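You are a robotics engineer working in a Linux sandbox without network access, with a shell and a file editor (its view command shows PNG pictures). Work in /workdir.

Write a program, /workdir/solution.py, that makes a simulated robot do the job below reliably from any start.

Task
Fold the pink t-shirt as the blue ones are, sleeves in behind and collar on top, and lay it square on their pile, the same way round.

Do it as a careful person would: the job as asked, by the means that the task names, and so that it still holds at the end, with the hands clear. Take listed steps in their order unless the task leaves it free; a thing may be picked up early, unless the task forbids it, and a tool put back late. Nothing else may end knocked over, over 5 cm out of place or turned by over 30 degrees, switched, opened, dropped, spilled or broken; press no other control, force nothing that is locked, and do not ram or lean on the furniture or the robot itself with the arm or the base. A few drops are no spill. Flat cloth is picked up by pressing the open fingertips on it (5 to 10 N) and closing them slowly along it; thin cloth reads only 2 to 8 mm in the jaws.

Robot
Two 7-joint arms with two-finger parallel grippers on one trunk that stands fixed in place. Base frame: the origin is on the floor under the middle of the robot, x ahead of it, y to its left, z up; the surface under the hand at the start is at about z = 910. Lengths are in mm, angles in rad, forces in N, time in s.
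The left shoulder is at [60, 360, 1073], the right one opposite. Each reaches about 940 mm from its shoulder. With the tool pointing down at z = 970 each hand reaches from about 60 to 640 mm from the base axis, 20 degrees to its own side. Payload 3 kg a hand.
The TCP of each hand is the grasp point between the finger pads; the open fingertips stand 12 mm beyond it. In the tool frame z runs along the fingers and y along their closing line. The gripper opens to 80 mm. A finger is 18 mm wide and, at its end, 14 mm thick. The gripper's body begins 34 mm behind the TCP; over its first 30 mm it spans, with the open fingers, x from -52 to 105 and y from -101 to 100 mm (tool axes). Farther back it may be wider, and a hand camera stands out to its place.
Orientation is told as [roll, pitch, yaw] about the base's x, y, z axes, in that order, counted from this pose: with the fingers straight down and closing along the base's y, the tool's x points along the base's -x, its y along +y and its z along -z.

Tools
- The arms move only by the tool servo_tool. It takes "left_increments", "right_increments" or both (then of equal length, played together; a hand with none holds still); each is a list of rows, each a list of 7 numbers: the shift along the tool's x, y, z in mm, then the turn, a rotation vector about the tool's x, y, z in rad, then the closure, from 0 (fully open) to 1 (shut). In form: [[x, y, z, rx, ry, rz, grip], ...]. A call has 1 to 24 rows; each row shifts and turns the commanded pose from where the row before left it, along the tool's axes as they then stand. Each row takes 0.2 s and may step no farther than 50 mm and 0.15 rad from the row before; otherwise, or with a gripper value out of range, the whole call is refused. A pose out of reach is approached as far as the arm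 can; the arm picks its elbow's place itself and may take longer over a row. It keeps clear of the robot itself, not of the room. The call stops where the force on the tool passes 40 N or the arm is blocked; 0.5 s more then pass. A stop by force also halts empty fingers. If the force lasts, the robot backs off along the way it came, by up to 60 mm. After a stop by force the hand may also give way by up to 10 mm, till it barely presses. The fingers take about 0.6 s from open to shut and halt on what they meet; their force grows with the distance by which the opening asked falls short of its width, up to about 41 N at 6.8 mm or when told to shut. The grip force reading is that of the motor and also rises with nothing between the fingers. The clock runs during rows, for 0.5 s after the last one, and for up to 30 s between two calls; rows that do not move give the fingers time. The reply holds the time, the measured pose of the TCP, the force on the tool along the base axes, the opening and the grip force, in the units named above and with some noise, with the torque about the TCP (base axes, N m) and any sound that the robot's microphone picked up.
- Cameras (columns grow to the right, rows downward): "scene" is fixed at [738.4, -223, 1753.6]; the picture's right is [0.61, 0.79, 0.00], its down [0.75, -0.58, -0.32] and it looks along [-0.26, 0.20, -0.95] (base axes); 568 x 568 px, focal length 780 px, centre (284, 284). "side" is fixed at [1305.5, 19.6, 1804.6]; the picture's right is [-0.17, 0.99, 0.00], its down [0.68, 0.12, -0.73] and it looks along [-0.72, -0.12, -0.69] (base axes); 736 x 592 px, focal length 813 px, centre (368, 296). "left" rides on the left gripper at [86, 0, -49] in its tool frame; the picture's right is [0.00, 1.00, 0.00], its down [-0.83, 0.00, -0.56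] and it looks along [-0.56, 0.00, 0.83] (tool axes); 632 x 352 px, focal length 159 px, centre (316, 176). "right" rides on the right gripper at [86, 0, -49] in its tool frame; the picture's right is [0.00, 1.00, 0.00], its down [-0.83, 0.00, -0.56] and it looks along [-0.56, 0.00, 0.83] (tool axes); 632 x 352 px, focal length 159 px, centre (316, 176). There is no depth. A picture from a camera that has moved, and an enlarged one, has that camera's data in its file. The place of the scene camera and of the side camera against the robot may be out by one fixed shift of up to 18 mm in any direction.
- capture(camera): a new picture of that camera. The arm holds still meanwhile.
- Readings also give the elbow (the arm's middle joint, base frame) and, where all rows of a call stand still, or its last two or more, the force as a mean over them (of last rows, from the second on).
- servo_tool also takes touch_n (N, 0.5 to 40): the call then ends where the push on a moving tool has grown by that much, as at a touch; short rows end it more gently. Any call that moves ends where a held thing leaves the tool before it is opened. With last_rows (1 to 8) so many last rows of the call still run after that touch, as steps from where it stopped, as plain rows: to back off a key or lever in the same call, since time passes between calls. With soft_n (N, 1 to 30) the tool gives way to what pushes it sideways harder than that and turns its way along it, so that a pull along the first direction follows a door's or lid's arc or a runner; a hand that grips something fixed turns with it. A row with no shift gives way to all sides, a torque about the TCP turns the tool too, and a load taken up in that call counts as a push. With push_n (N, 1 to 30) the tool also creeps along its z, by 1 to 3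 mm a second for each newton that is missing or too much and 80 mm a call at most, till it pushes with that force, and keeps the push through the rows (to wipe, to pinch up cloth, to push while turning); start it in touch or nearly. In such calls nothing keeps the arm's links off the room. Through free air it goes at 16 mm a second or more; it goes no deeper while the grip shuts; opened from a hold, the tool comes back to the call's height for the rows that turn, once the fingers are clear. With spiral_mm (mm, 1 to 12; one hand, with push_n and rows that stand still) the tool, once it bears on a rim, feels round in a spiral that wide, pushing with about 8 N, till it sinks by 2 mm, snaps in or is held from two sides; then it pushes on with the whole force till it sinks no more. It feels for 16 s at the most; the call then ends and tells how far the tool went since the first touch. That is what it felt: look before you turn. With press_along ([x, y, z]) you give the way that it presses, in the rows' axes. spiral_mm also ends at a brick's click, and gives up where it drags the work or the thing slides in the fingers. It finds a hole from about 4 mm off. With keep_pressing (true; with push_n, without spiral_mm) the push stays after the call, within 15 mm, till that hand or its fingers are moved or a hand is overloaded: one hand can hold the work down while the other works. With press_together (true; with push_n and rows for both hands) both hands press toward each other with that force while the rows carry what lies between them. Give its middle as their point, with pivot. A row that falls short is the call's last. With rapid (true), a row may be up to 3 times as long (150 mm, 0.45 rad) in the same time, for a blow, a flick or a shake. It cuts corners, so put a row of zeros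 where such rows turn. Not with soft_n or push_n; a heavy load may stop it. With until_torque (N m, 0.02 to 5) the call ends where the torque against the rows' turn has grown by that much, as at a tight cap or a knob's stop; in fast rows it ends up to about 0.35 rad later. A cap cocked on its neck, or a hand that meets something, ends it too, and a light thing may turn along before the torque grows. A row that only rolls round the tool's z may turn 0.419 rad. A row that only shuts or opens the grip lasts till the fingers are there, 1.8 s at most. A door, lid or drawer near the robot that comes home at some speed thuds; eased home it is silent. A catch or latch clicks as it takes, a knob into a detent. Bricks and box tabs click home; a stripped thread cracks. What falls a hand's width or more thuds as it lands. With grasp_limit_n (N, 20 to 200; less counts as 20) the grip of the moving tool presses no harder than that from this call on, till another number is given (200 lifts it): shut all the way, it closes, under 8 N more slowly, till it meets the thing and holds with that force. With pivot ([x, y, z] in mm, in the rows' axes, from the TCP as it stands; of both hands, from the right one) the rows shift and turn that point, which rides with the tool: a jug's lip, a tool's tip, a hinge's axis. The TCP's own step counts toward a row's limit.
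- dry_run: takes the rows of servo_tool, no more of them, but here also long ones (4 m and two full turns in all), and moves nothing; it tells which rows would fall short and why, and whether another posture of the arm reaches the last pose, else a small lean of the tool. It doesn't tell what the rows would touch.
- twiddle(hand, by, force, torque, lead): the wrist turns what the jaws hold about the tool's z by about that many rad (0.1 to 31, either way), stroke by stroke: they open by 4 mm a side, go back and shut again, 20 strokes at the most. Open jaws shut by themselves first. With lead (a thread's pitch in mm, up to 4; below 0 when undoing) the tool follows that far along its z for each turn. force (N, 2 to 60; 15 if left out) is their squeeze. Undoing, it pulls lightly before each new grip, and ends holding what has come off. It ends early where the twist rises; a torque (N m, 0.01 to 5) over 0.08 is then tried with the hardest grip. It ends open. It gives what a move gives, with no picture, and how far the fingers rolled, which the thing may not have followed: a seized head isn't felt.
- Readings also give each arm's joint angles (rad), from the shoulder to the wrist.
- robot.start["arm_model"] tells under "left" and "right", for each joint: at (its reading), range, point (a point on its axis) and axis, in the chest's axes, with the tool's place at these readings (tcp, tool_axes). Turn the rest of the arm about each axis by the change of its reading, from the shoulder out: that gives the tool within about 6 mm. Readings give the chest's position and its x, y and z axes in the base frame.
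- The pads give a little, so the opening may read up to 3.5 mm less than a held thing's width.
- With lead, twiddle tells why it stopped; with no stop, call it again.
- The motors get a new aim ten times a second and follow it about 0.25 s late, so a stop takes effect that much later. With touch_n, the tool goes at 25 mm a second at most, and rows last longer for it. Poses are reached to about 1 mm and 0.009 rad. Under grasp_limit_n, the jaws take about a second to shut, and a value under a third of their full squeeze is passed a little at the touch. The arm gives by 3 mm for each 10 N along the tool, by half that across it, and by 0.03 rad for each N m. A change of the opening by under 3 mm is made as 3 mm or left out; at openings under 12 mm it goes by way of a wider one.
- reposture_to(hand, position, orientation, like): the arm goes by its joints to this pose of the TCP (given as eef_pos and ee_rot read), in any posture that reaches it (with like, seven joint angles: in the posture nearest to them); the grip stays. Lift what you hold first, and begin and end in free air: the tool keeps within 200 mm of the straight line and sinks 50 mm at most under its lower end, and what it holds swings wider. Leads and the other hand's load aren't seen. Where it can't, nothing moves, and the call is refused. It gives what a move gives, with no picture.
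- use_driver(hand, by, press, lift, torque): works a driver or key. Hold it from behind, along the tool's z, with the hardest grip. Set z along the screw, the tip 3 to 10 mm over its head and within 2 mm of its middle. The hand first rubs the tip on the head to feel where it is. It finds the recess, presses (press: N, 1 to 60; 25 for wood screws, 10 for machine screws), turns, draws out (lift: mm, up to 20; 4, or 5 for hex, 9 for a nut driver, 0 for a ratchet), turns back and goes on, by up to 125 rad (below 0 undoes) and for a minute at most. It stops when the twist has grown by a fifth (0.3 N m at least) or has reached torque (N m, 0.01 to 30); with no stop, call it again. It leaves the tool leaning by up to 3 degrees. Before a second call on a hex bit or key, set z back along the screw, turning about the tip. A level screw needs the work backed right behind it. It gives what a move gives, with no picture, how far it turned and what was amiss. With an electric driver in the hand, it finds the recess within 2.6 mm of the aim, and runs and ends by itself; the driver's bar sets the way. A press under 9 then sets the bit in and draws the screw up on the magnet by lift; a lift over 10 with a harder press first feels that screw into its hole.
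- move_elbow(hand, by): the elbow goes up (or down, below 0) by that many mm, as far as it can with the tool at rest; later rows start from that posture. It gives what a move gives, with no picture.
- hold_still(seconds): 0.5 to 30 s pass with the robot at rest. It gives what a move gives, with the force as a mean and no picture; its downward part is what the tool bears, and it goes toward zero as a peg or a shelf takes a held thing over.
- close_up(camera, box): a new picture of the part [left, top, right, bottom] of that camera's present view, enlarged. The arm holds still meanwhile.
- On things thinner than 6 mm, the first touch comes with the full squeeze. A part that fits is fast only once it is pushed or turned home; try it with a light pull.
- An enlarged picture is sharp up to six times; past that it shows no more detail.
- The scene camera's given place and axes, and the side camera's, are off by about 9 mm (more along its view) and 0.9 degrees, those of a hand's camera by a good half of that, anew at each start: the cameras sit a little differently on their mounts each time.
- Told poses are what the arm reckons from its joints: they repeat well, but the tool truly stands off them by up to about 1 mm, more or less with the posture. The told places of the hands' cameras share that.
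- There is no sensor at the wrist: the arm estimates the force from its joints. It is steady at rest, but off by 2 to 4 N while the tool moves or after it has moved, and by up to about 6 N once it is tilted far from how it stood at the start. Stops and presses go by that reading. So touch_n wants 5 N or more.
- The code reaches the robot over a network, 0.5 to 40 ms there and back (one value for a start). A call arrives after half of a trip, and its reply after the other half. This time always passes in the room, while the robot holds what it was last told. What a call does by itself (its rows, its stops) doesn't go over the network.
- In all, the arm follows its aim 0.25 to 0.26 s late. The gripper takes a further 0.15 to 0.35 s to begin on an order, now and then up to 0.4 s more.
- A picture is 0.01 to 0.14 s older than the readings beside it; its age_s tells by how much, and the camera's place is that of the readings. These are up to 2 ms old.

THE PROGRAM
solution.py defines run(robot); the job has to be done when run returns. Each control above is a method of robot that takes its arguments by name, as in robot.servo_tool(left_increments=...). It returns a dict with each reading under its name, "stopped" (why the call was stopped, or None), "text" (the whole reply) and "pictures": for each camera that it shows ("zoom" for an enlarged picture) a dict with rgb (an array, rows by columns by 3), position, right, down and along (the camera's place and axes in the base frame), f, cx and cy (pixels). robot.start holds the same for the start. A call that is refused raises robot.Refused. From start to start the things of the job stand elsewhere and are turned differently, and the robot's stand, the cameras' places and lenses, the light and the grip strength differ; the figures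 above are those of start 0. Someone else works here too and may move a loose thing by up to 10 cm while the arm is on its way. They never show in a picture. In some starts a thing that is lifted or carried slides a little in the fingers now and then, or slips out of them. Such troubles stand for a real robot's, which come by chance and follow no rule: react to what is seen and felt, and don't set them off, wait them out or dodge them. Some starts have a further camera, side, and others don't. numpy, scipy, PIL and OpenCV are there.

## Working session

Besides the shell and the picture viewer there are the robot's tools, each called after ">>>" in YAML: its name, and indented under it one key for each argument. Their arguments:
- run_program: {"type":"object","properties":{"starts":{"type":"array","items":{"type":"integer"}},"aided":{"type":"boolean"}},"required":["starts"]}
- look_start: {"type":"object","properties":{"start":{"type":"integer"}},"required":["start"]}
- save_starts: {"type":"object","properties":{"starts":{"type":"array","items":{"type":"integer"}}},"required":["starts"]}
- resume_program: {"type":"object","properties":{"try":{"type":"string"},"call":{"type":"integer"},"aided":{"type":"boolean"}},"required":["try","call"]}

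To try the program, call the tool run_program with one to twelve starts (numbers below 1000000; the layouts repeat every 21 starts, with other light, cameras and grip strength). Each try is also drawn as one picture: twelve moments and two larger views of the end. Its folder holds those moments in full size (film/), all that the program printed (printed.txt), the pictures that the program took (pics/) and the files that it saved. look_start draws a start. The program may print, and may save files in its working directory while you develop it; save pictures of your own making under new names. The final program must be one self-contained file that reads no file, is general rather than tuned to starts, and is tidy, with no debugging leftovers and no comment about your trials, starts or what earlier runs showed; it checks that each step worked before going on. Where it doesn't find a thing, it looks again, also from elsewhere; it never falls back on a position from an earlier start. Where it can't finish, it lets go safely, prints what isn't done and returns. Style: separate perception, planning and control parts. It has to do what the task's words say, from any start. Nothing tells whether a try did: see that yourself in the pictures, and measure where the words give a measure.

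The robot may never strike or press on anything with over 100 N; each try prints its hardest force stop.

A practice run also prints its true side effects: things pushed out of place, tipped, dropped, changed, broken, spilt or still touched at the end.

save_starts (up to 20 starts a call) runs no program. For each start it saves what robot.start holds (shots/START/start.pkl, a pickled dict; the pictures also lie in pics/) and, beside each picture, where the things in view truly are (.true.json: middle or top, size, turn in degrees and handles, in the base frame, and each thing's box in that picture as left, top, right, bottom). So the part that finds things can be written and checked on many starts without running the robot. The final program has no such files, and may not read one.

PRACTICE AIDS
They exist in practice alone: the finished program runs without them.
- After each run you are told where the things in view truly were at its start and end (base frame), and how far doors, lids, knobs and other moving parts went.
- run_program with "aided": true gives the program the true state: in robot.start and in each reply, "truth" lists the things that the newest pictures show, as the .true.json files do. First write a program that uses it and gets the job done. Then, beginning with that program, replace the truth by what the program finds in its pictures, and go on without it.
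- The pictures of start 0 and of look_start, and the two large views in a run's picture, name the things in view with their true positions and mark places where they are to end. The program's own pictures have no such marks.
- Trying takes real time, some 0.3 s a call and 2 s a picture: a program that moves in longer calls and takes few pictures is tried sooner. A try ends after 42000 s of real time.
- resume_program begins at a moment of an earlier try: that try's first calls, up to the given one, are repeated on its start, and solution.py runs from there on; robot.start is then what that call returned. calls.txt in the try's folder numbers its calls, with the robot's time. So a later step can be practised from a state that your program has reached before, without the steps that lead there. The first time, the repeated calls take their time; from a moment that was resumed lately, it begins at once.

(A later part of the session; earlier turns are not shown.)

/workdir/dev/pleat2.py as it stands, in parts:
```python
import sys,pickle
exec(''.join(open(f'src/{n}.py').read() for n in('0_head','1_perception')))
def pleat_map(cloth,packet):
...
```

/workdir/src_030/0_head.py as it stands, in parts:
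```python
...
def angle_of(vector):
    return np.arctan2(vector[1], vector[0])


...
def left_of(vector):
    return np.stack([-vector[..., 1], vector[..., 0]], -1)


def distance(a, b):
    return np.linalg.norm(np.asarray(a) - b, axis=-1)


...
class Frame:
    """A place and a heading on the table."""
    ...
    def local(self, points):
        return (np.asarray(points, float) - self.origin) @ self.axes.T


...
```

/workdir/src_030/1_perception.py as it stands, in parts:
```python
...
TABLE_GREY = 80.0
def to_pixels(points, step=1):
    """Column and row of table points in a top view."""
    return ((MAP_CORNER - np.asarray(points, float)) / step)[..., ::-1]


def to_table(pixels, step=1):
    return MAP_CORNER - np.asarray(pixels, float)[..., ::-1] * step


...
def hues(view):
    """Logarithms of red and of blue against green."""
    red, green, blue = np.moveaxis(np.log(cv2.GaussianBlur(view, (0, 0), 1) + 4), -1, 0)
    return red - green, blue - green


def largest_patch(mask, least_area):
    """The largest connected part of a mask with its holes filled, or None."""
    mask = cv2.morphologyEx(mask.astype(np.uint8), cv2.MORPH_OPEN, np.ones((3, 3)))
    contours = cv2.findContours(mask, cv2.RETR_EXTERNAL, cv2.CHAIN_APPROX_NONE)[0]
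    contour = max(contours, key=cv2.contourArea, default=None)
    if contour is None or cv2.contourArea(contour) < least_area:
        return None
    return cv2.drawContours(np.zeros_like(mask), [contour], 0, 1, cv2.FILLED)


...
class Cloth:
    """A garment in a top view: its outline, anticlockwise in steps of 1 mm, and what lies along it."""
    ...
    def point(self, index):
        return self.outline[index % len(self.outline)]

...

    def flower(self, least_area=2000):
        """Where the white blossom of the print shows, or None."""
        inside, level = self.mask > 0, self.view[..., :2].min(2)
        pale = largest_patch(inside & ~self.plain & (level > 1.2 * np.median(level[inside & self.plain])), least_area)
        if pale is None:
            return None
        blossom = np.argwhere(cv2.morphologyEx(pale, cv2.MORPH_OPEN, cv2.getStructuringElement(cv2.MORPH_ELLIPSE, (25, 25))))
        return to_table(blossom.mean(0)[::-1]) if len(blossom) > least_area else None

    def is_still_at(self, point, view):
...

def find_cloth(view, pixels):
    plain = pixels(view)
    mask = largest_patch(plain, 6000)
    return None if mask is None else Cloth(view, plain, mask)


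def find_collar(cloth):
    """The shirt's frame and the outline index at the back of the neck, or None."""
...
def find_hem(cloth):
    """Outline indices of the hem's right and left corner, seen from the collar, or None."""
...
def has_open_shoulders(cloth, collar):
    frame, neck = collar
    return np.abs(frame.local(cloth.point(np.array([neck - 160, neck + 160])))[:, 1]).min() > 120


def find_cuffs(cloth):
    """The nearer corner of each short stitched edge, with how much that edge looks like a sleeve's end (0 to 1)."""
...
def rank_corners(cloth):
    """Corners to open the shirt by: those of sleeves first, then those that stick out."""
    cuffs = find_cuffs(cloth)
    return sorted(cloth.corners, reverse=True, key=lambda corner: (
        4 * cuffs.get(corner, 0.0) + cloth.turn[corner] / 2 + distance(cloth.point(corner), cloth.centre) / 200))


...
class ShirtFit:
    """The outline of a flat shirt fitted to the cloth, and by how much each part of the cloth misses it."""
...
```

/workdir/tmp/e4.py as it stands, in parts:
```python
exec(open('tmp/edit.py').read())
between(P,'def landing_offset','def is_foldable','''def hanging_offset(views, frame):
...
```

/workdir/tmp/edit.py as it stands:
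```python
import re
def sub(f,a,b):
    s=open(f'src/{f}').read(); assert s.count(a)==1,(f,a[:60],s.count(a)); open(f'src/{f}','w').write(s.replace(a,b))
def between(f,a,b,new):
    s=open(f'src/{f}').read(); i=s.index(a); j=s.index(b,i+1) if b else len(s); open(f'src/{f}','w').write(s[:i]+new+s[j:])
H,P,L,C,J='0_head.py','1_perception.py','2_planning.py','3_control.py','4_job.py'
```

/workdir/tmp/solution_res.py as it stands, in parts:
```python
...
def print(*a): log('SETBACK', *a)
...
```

View /workdir/tmp/a.png

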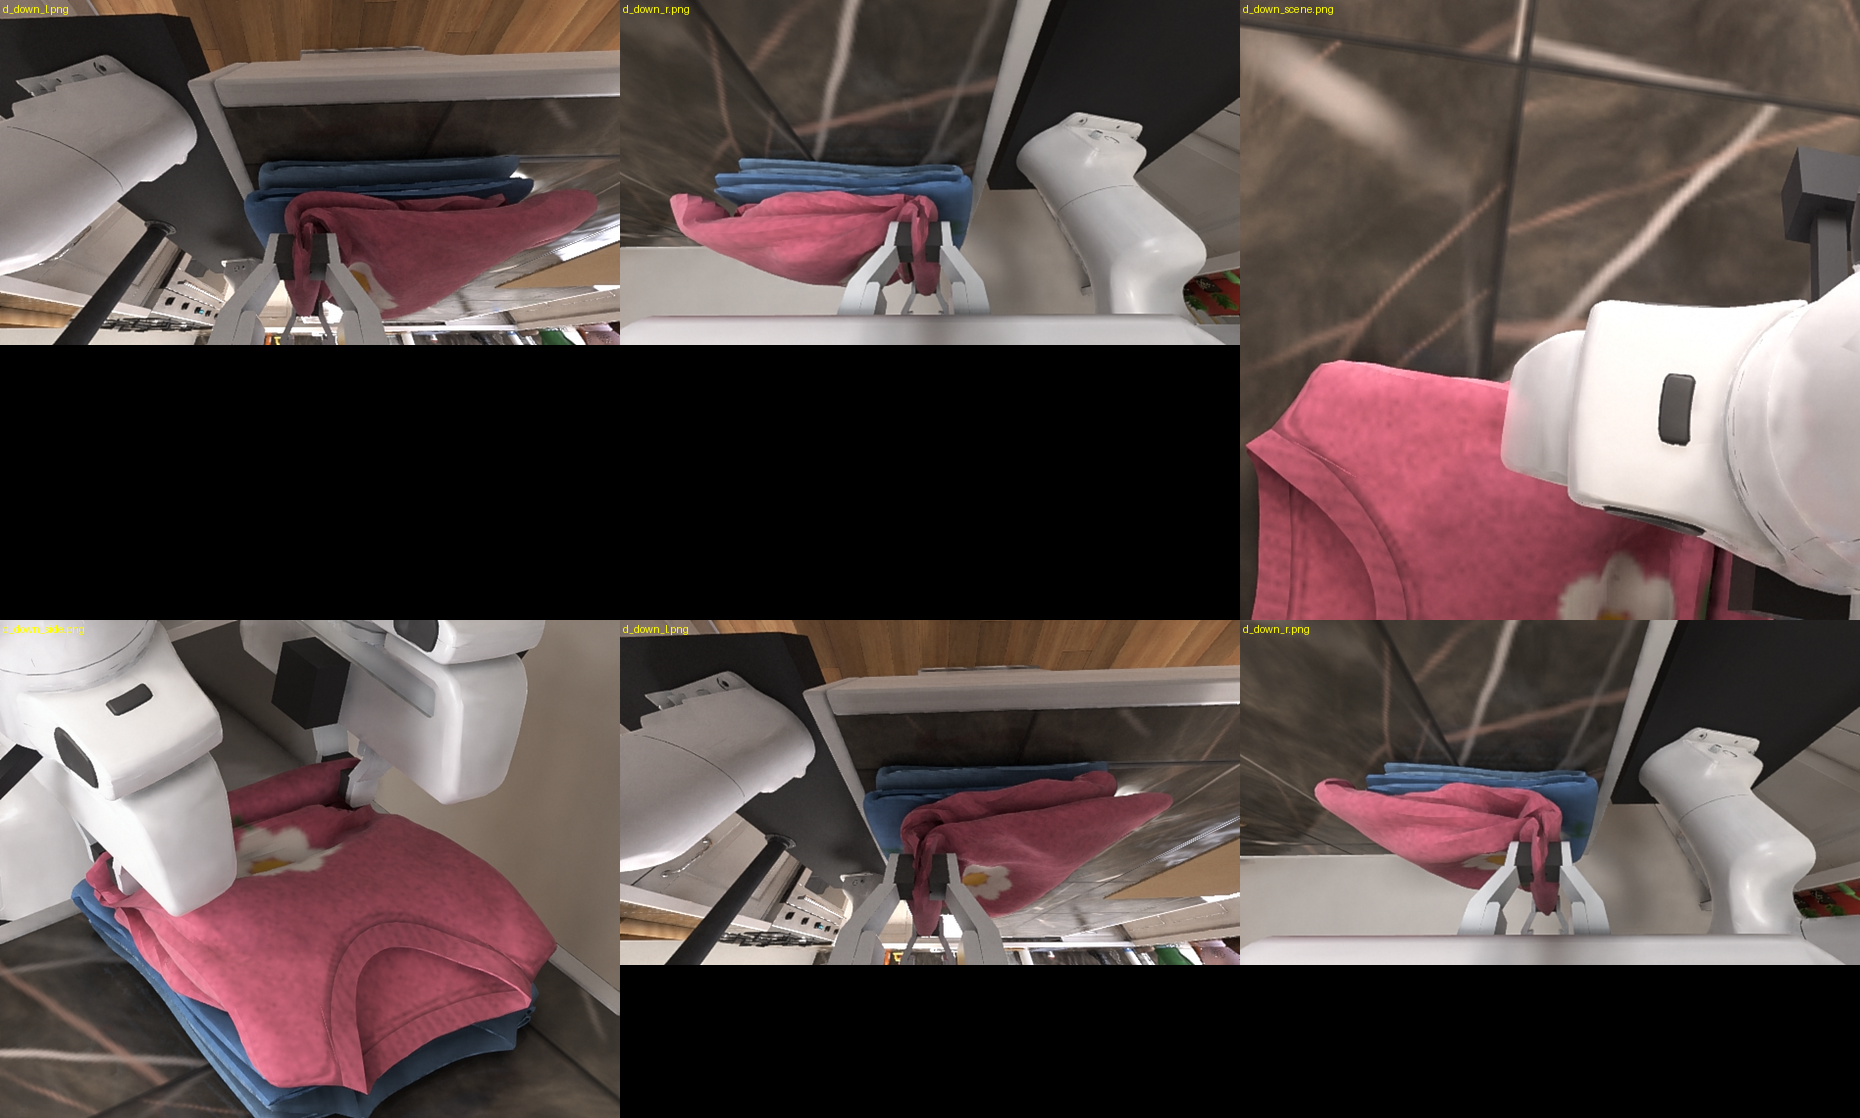

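```bash
cd /workdir && cat > tmp/why.py <<'EOF'
import sys,pickle
exec(''.join(open(f'src/{n}.py').read() for n in('0_head','1_perception','2_planning')))
o=[]
for f in sys.argv[1:]:
    im=cv2.imread(f); c=find_cloth(im[...,::-1].astype('f4'),pink_pixels); col=find_collar(c); rk=rank_corners(c); cu=find_cuffs(c)
    print(f,int(c.area),'collar',col and has_open_shoulders(c,col),[(int(k),round(float(cu.get(k,0)),2)) for k in rk[:4]])
    count=len(c.outline)
    for first,last in itertools.permutations(c.corners,2):
        length=(last-first)%count; a,b=c.point(first),c.point(last)
        if not(70<length<150 and 70<distance(a,b)<130): continue
        frame=Frame((a+b)/2,angle_of(left_of(b-a))); arc=frame.local(c.point(np.arange(first,first+length))); depth=arc[:,0].max()
        hollow=np.abs(arc[:,0]-depth*(1-(2*arc[:,1]/distance(a,b))**2)).mean(); sh=frame.local(c.point(np.array([first-45,last+45]))); seam=c.stitch[np.arange(first+15,first+length-15)%count]
        if depth>3: print('   ',first,last,length,round(distance(a,b)),'depth',round(depth),'hollow',round(hollow,1),'seam',round(np.median(seam),3),np.int_(sh).tolist())
    for k in c.corners: u=tuple(map(int,to_pixels(c.point(k)))); cv2.circle(im,u,2,(0,255,0),-1); cv2.putText(im,str(k),u,0,.35,(0,255,255))
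    o.append(cv2.resize(cv2.getRectSubPix(im,(440,340),tuple(map(float,to_pixels(c.centre)))),None,fx=1.4,fy=1.4))
o+=[o[0]*0]*(-len(o)%3); cv2.imwrite('tmp/a.png',np.vstack([np.hstack(o[k:k+3]) for k in range(0,len(o),3)]))
EOF
python3 tmp/why.py runs/030_start79/top_0[12].png runs/030_start76/top_01.png runs/030_start86/top_0[23].png runs/030_start76/top_03.png; sed -n 16,34p runs/030_start79/calls.txt | tr '\n' ';'
```

```text
runs/030_start79/top_01.png 24353 collar None [(359, 0.24), (305, 0.22), (649, 0.17), (630, 0.2)]
    305 416 111 90 depth 4 hollow 12.5 seam -0.032 [[39, 58], [26, -65]]
    359 489 130 111 depth 8 hollow 4.8 seam 0.0 [[39, 68], [26, -89]]
    416 549 133 108 depth 10 hollow 14.1 seam -0.02 [[24, 89], [-10, -62]]
    649 787 138 72 depth 18 hollow 18.5 seam 0.05 [[16, 1], [29, -49]]
runs/030_start79/top_02.png 33871 collar None [(59, 0.89), (697, 0.37), (478, 0.35), (494, 0.24)]
    59 170 111 83 depth 22 hollow 12.5 seam 0.006 [[26, 76], [42, -51]]
    494 635 141 84 depth 11 hollow 15.0 seam 0.07 [[34, 62], [-20, -71]]
    797 925 128 101 depth 33 hollow 11.3 seam -0.017 [[12, 51], [28, -83]]
    925 139 140 112 depth 19 hollow 12.6 seam 0.01 [[43, 56], [36, -74]]
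runs/030_start76/top_01.png 28549 collar None [(787, 0.69), (312, 0.22), (755, 0.18), (494, 0.17)]
    312 429 117 99 depth 4 hollow 13.2 seam -0.041 [[39, 65], [19, -70]]
    755 899 144 96 depth 4 hollow 19.2 seam 0.073 [[21, 50], [38, -65]]
    787 899 112 91 depth 9 hollow 10.5 seam 0.064 [[32, 31], [31, -74]]
runs/030_start86/top_02.png 61280 collar True [(850, 0.23), (149, 0.15), (642, 0.0), (94, 0.0)]
    380 510 130 91 depth 15 hollow 12.4 seam -0.013 [[24, 82], [-4, -90]]
    510 642 132 127 depth 7 hollow 5.6 seam 0.017 [[-12, 76], [43, -62]]
    850 959 109 106 depth 8 hollow 0.4 seam 0.032 [[25, 89], [28, -87]]
runs/030_start86/top_03.png 59071 collar False [(822, 0.15), (1063, 0.27), (295, 0.2), (971, 0.15)]
    232 352 120 93 depth 18 hollow 8.2 seam -0.001 [[40, 64], [16, -87]]
    352 471 119 116 depth 5 hollow 4.2 seam 0.014 [[17, 80], [18, -97]]
    686 822 136 129 depth 7 hollow 6.2 seam 0.015 [[20, 68], [41, -57]]
    822 971 149 91 depth 14 hollow 20.0 seam 0.006 [[35, 19], [-23, -83]]
    935 1063 128 94 depth 14 hollow 10.7 seam 0.007 [[-38, 66], [34, -74]]
    1063 1174 111 107 depth 10 hollow 0.5 seam 0.042 [[25, 89], [25, -89]]
runs/030_start76/top_03.png 58319 collar True [(564, 0.33), (111, 0.3), (785, 0.08), (706, 0.1)]
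    1218 111 114 109 depth 11 hollow 0.8 seam 0.046 [[25, 90], [23, -91]]
16 16.5 s servo_tool;17 16.5 s capture;18 17.7 s servo_tool;19 17.7 s capture;20 17.8 s close_up;21 17.8 s close_up;22 21.3 s servo_tool;23 21.4 s capture;24 22.5 s servo_tool;25 23.6 s servo_tool;26 27.6 s servo_tool;27 29.9 s servo_tool;28 33.8 s servo_tool;29 36.1 s servo_tool;30 36.1 s capture;31 37.9 s servo_tool;32 37.9 s capture;33 38.0 s close_up;34 38.0 s close_up;
```

View /workdir/tmp/a.png

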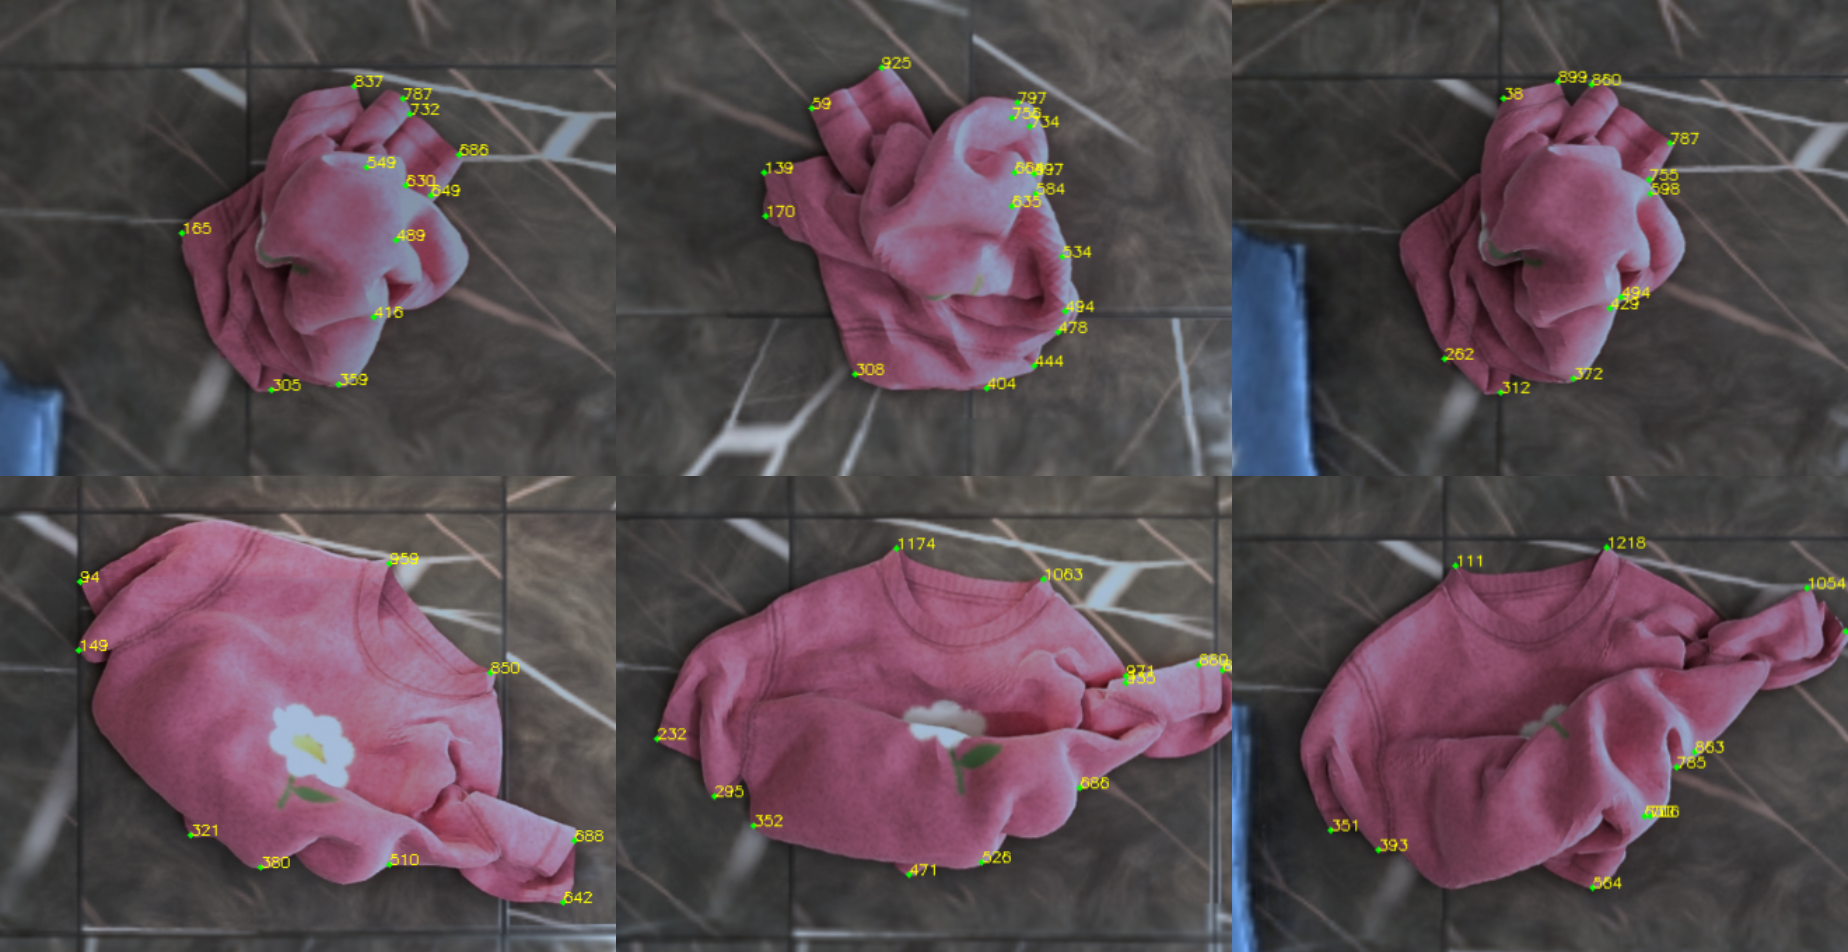

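```bash
cd /workdir && cat > tmp/sheen.py <<'EOF'
import sys,pickle,glob
exec(''.join(open(f'src/{n}.py').read() for n in('0_head','1_perception','2_planning')))
def disc(size): return cv2.getStructuringElement(cv2.MORPH_ELLIPSE,(size,size))
def find2(view,pixels):
    plain=pixels(view); core=cv2.morphologyEx(plain.astype(np.uint8),cv2.MORPH_OPEN,np.ones((3,3)))
    between=cv2.morphologyEx(core,cv2.MORPH_CLOSE,disc(25))>0
    red,blue=hues(view)
    sheen=between&(view.min(2)>1.25*TABLE_GREY)&(red+blue>0.03)
    mask=largest_patch(plain|sheen,6000)
    return None if mask is None else Cloth(view,plain,mask)
if __name__=='__main__':
  o=[]
  for f in sys.argv[1:]:
    im=cv2.imread(f); v=im[...,::-1].astype('f4'); c=find_cloth(v,pink_pixels); d=find2(v,pink_pixels); red,blue=hues(v)
    gap=(cv2.morphologyEx(c.mask,cv2.MORPH_CLOSE,disc(25))>0)&(c.mask==0)&(v.min(2)>90)
    if gap.any(): print(f,gap.sum(),'red',np.percentile(red[gap],[5,50,95]).round(2),'blue',np.percentile(blue[gap],[5,50,95]).round(2),'min',np.percentile(v.min(2)[gap],[5,50,95]).round())
    col=find_collar(d); cu=find_cuffs(d); print('   new: collar',col and has_open_shoulders(d,col),[(d.point(k).round().tolist(),round(float(cu.get(k,0)),2)) for k in rank_corners(d)[:2]])
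    cv2.polylines(im,[to_pixels(c.outline).astype('i4')],True,(0,0,255)); cv2.polylines(im,[to_pixels(d.outline).astype('i4')],True,(0,255,0))
    o.append(cv2.resize(cv2.getRectSubPix(im,(440,340),tuple(map(float,to_pixels(c.centre)))),None,fx=1.4,fy=1.4))
  o+=[o[0]*0]*(-len(o)%3); cv2.imwrite('tmp/a.png',np.vstack([np.hstack(o[k:k+3]) for k in range(0,len(o),3)]))
EOF
python3 tmp/sheen.py runs/030_start79/top_0[12].png runs/030_start76/top_01.png runs/030_start86/top_0[123].png
```

```text
runs/030_start79/top_01.png 949 red [-0.07 -0.    0.08] blue [0.15 0.2  0.22] min [123. 132. 133.]
   new: collar None [([724.0, -70.0], 0.79), ([555.0, 64.0], 0.22)]
runs/030_start79/top_02.png 743 red [-0.07  0.02  0.07] blue [0.17 0.21 0.22] min [135. 144. 146.]
   new: collar None [([632.0, -110.0], 0.89), ([433.0, -236.0], 0.12)]
runs/030_start76/top_01.png 846 red [-0.08  0.    0.09] blue [0.16 0.18 0.21] min [134. 150. 151.]
   new: collar None [([691.0, -239.0], 0.7), ([512.0, -117.0], 0.21)]
runs/030_start86/top_01.png 48 red [0.07 0.18 0.25] blue [0.11 0.15 0.19] min [100. 138. 166.]
   new: collar None [([688.0, -212.0], 0.69), ([559.0, -84.0], 0.23)]
runs/030_start86/top_02.png 129 red [0.03 0.07 0.15] blue [0.17 0.19 0.2 ] min [142. 156. 164.]
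   new: collar True [([622.0, -363.0], 0.24), ([638.0, -68.0], 0.15)]
runs/030_start86/top_03.png 217 red [0.02 0.1  0.19] blue [0.15 0.18 0.2 ] min [136. 151. 165.]
   new: collar True [([693.0, -250.0], 0.28), ([537.0, -14.0], 0.2)]
```

View /workdir/tmp/a.png

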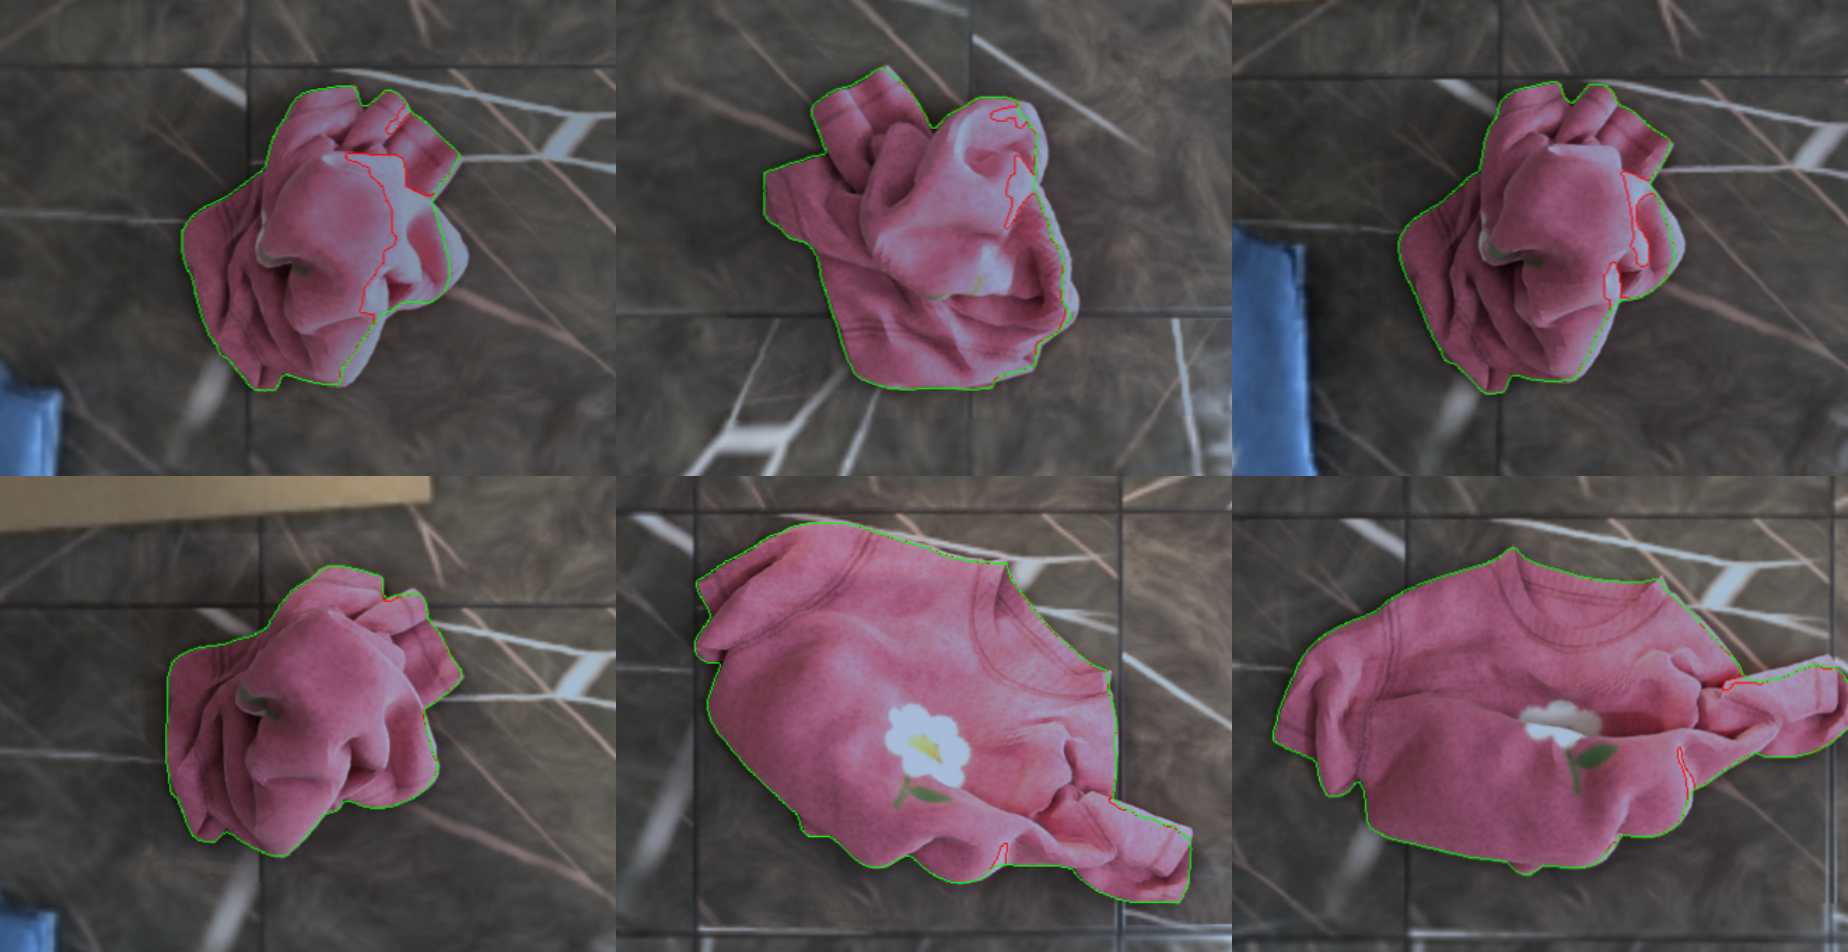

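```bash
cd /workdir && python3 - <<'EOF'
exec(open('tmp/edit.py').read())
sub(P,'''def largest_patch(mask, least_area):
    """The largest connected part of a mask with its holes filled, or None."""
    mask = cv2.morphologyEx(mask.astype(np.uint8), cv2.MORPH_OPEN, np.ones((3, 3)))
''','''def disc(size):
    return cv2.getStructuringElement(cv2.MORPH_ELLIPSE, (size, size))


def without_specks(mask):
    return cv2.morphologyEx(mask.astype(np.uint8), cv2.MORPH_OPEN, np.ones((3, 3)))


def largest_patch(mask, least_area):
    """The largest connected part of a mask with its holes filled, or None."""
    mask = without_specks(mask)
''')
sub(P,'''def find_cloth(view, pixels):
    plain = pixels(view)
    mask = largest_patch(plain, 6000)
''','''def find_cloth(view, pixels):
    """The garment of one colour, with the pale sheen that lies between its folds, or None."""
    plain = pixels(view)
    between = cv2.morphologyEx(without_specks(plain), cv2.MORPH_CLOSE, disc(25)) > 0
    mask = largest_patch(plain | (between & (view.min(2) > 1.25 * TABLE_GREY)), 6000)
''')
sub(P,'''    def flower(self, least_area=2000):
        """Where the white blossom of the print shows, or None."""
        inside, level = self.mask > 0, self.view[..., :2].min(2)
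        pale = largest_patch(inside & ~self.plain & (level > 1.2 * np.median(level[inside & self.plain])), least_area)
        if pale is None:
            return None
        blossom = np.argwhere(cv2.morphologyEx(pale, cv2.MORPH_OPEN, cv2.getStructuringElement(cv2.MORPH_ELLIPSE, (25, 25))))
        return to_table(blossom.mean(0)[::-1]) if len(blossom) > least_area else None
''','''    def blossom(self):
        """The table points at which the white blossom of the print shows."""
        inside, level = self.mask > 0, self.view[..., :2].min(2)
        pale = largest_patch(inside & ~self.plain & (level > 1.2 * np.median(level[inside & self.plain])), 1000)
        if pale is None:
            return np.zeros((0, 2))
        return to_table(np.argwhere(cv2.morphologyEx(pale, cv2.MORPH_OPEN, disc(25)))[:, ::-1])

    def flower(self, least_area=2000):
        """The middle of the blossom, or None if too little of it shows."""
        blossom = self.blossom()
        return blossom.mean(0) if len(blossom) > least_area else None
''')
EOF
cat > tmp/reg.py <<'EOF'
import sys,pickle,glob
from multiprocessing import Pool
def env(d):
    g={'__name__':'m'+d}; import types; m=types.ModuleType('m'+d); sys.modules['m'+d]=m; exec(''.join(open(f'{d}/{n}.py').read() for n in('0_head','1_perception','2_planning')),m.__dict__); return m
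A,B=env('src_030'),env('src')
import cv2,numpy as np
def desc(m,c):
    col=m.find_collar(c); return dict(collar=bool(col),open=bool(col and m.has_open_shoulders(c,col)),hem=bool(m.find_hem(c)),flat=bool(c.area>90000 and m.ShirtFit(c).is_flat),flower=c.flower() is not None),(c.point(m.rank_corners(c)[0]) if len(c.corners) else np.zeros(2))
def one(f):
    cv2.setNumThreads(1); v=cv2.imread(f)[...,::-1].astype('f4'); a,b=A.find_cloth(v,A.pink_pixels),B.find_cloth(v,B.pink_pixels)
    if a is None: return f,0,''
    n=int((a.mask!=b.mask).sum())
    if n<25: return f,n,''
    (da,pa),(db,pb)=desc(A,a),desc(B,b); d=[f'{k}:{da[k]}->{db[k]}' for k in da if da[k]!=db[k]]
    if a.area<36000 and np.linalg.norm(pa-pb)>15: d.append(f'corner {pa.round()}->{pb.round()}')
    return f,n,' '.join(d)
if __name__=='__main__':
    fs=sorted(f for r in sys.argv[1:] for f in glob.glob(f'runs/{r}_start*/top_*.png')); N=[]
    for f,n,d in Pool(2).imap(one,fs,8):
        N.append(n)
        if d or n>2500: print(f[5:],n,d,flush=True)
    print(len(N),np.percentile(N,[50,90,99,100]))
EOF
timeout 570 python3 tmp/reg.py 030 026 021 020
```

```text
020_start22/top_22.png 356 flat:False->True
021_start48/top_07.png 352 collar:False->True
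021_start52/top_13.png 127 corner [574. 199.]->[479. 165.]
021_start59/top_01.png 4018 collar:False->True corner [510. -51.]->[ 686. -112.]
021_start59/top_02.png 2079 corner [ 440. -348.]->[ 599. -176.]
021_start59/top_04.png 2894 
026_start67/top_17.png 203 open:False->True
026_start71/top_01.png 579 collar:False->True
026_start74/top_14.png 81 flat:False->True
026_start75/top_05.png 134 open:False->True
030_start79/top_01.png 4351 corner [559.  17.]->[724. -70.]
030_start79/top_08.png 2682 
030_start79/top_11.png 5106 flower:False->True
030_start79/top_17.png 337 open:False->True
030_start82/top_01.png 1390 corner [ 649. -136.]->[ 652. -181.]
030_start84/top_27.png 2900 flower:False->True
030_start86/top_03.png 215 open:False->True
941 [   7.   168.  1703.2 5106. ]
```

```bash
cd /workdir && ls && wc -l src/*.py solution.py && diff -q solution.py tmp/solution_030.py
```

```text
__pycache__
build.sh
dev
pics
runs
shots
solution.py
src
src_017
src_018
src_019
src_020
src_021
src_027
src_030
start0
tmp
   137 src/0_head.py
   546 src/1_perception.py
   342 src/2_planning.py
   147 src/3_control.py
   413 src/4_job.py
  1571 solution.py
  3156 total
```

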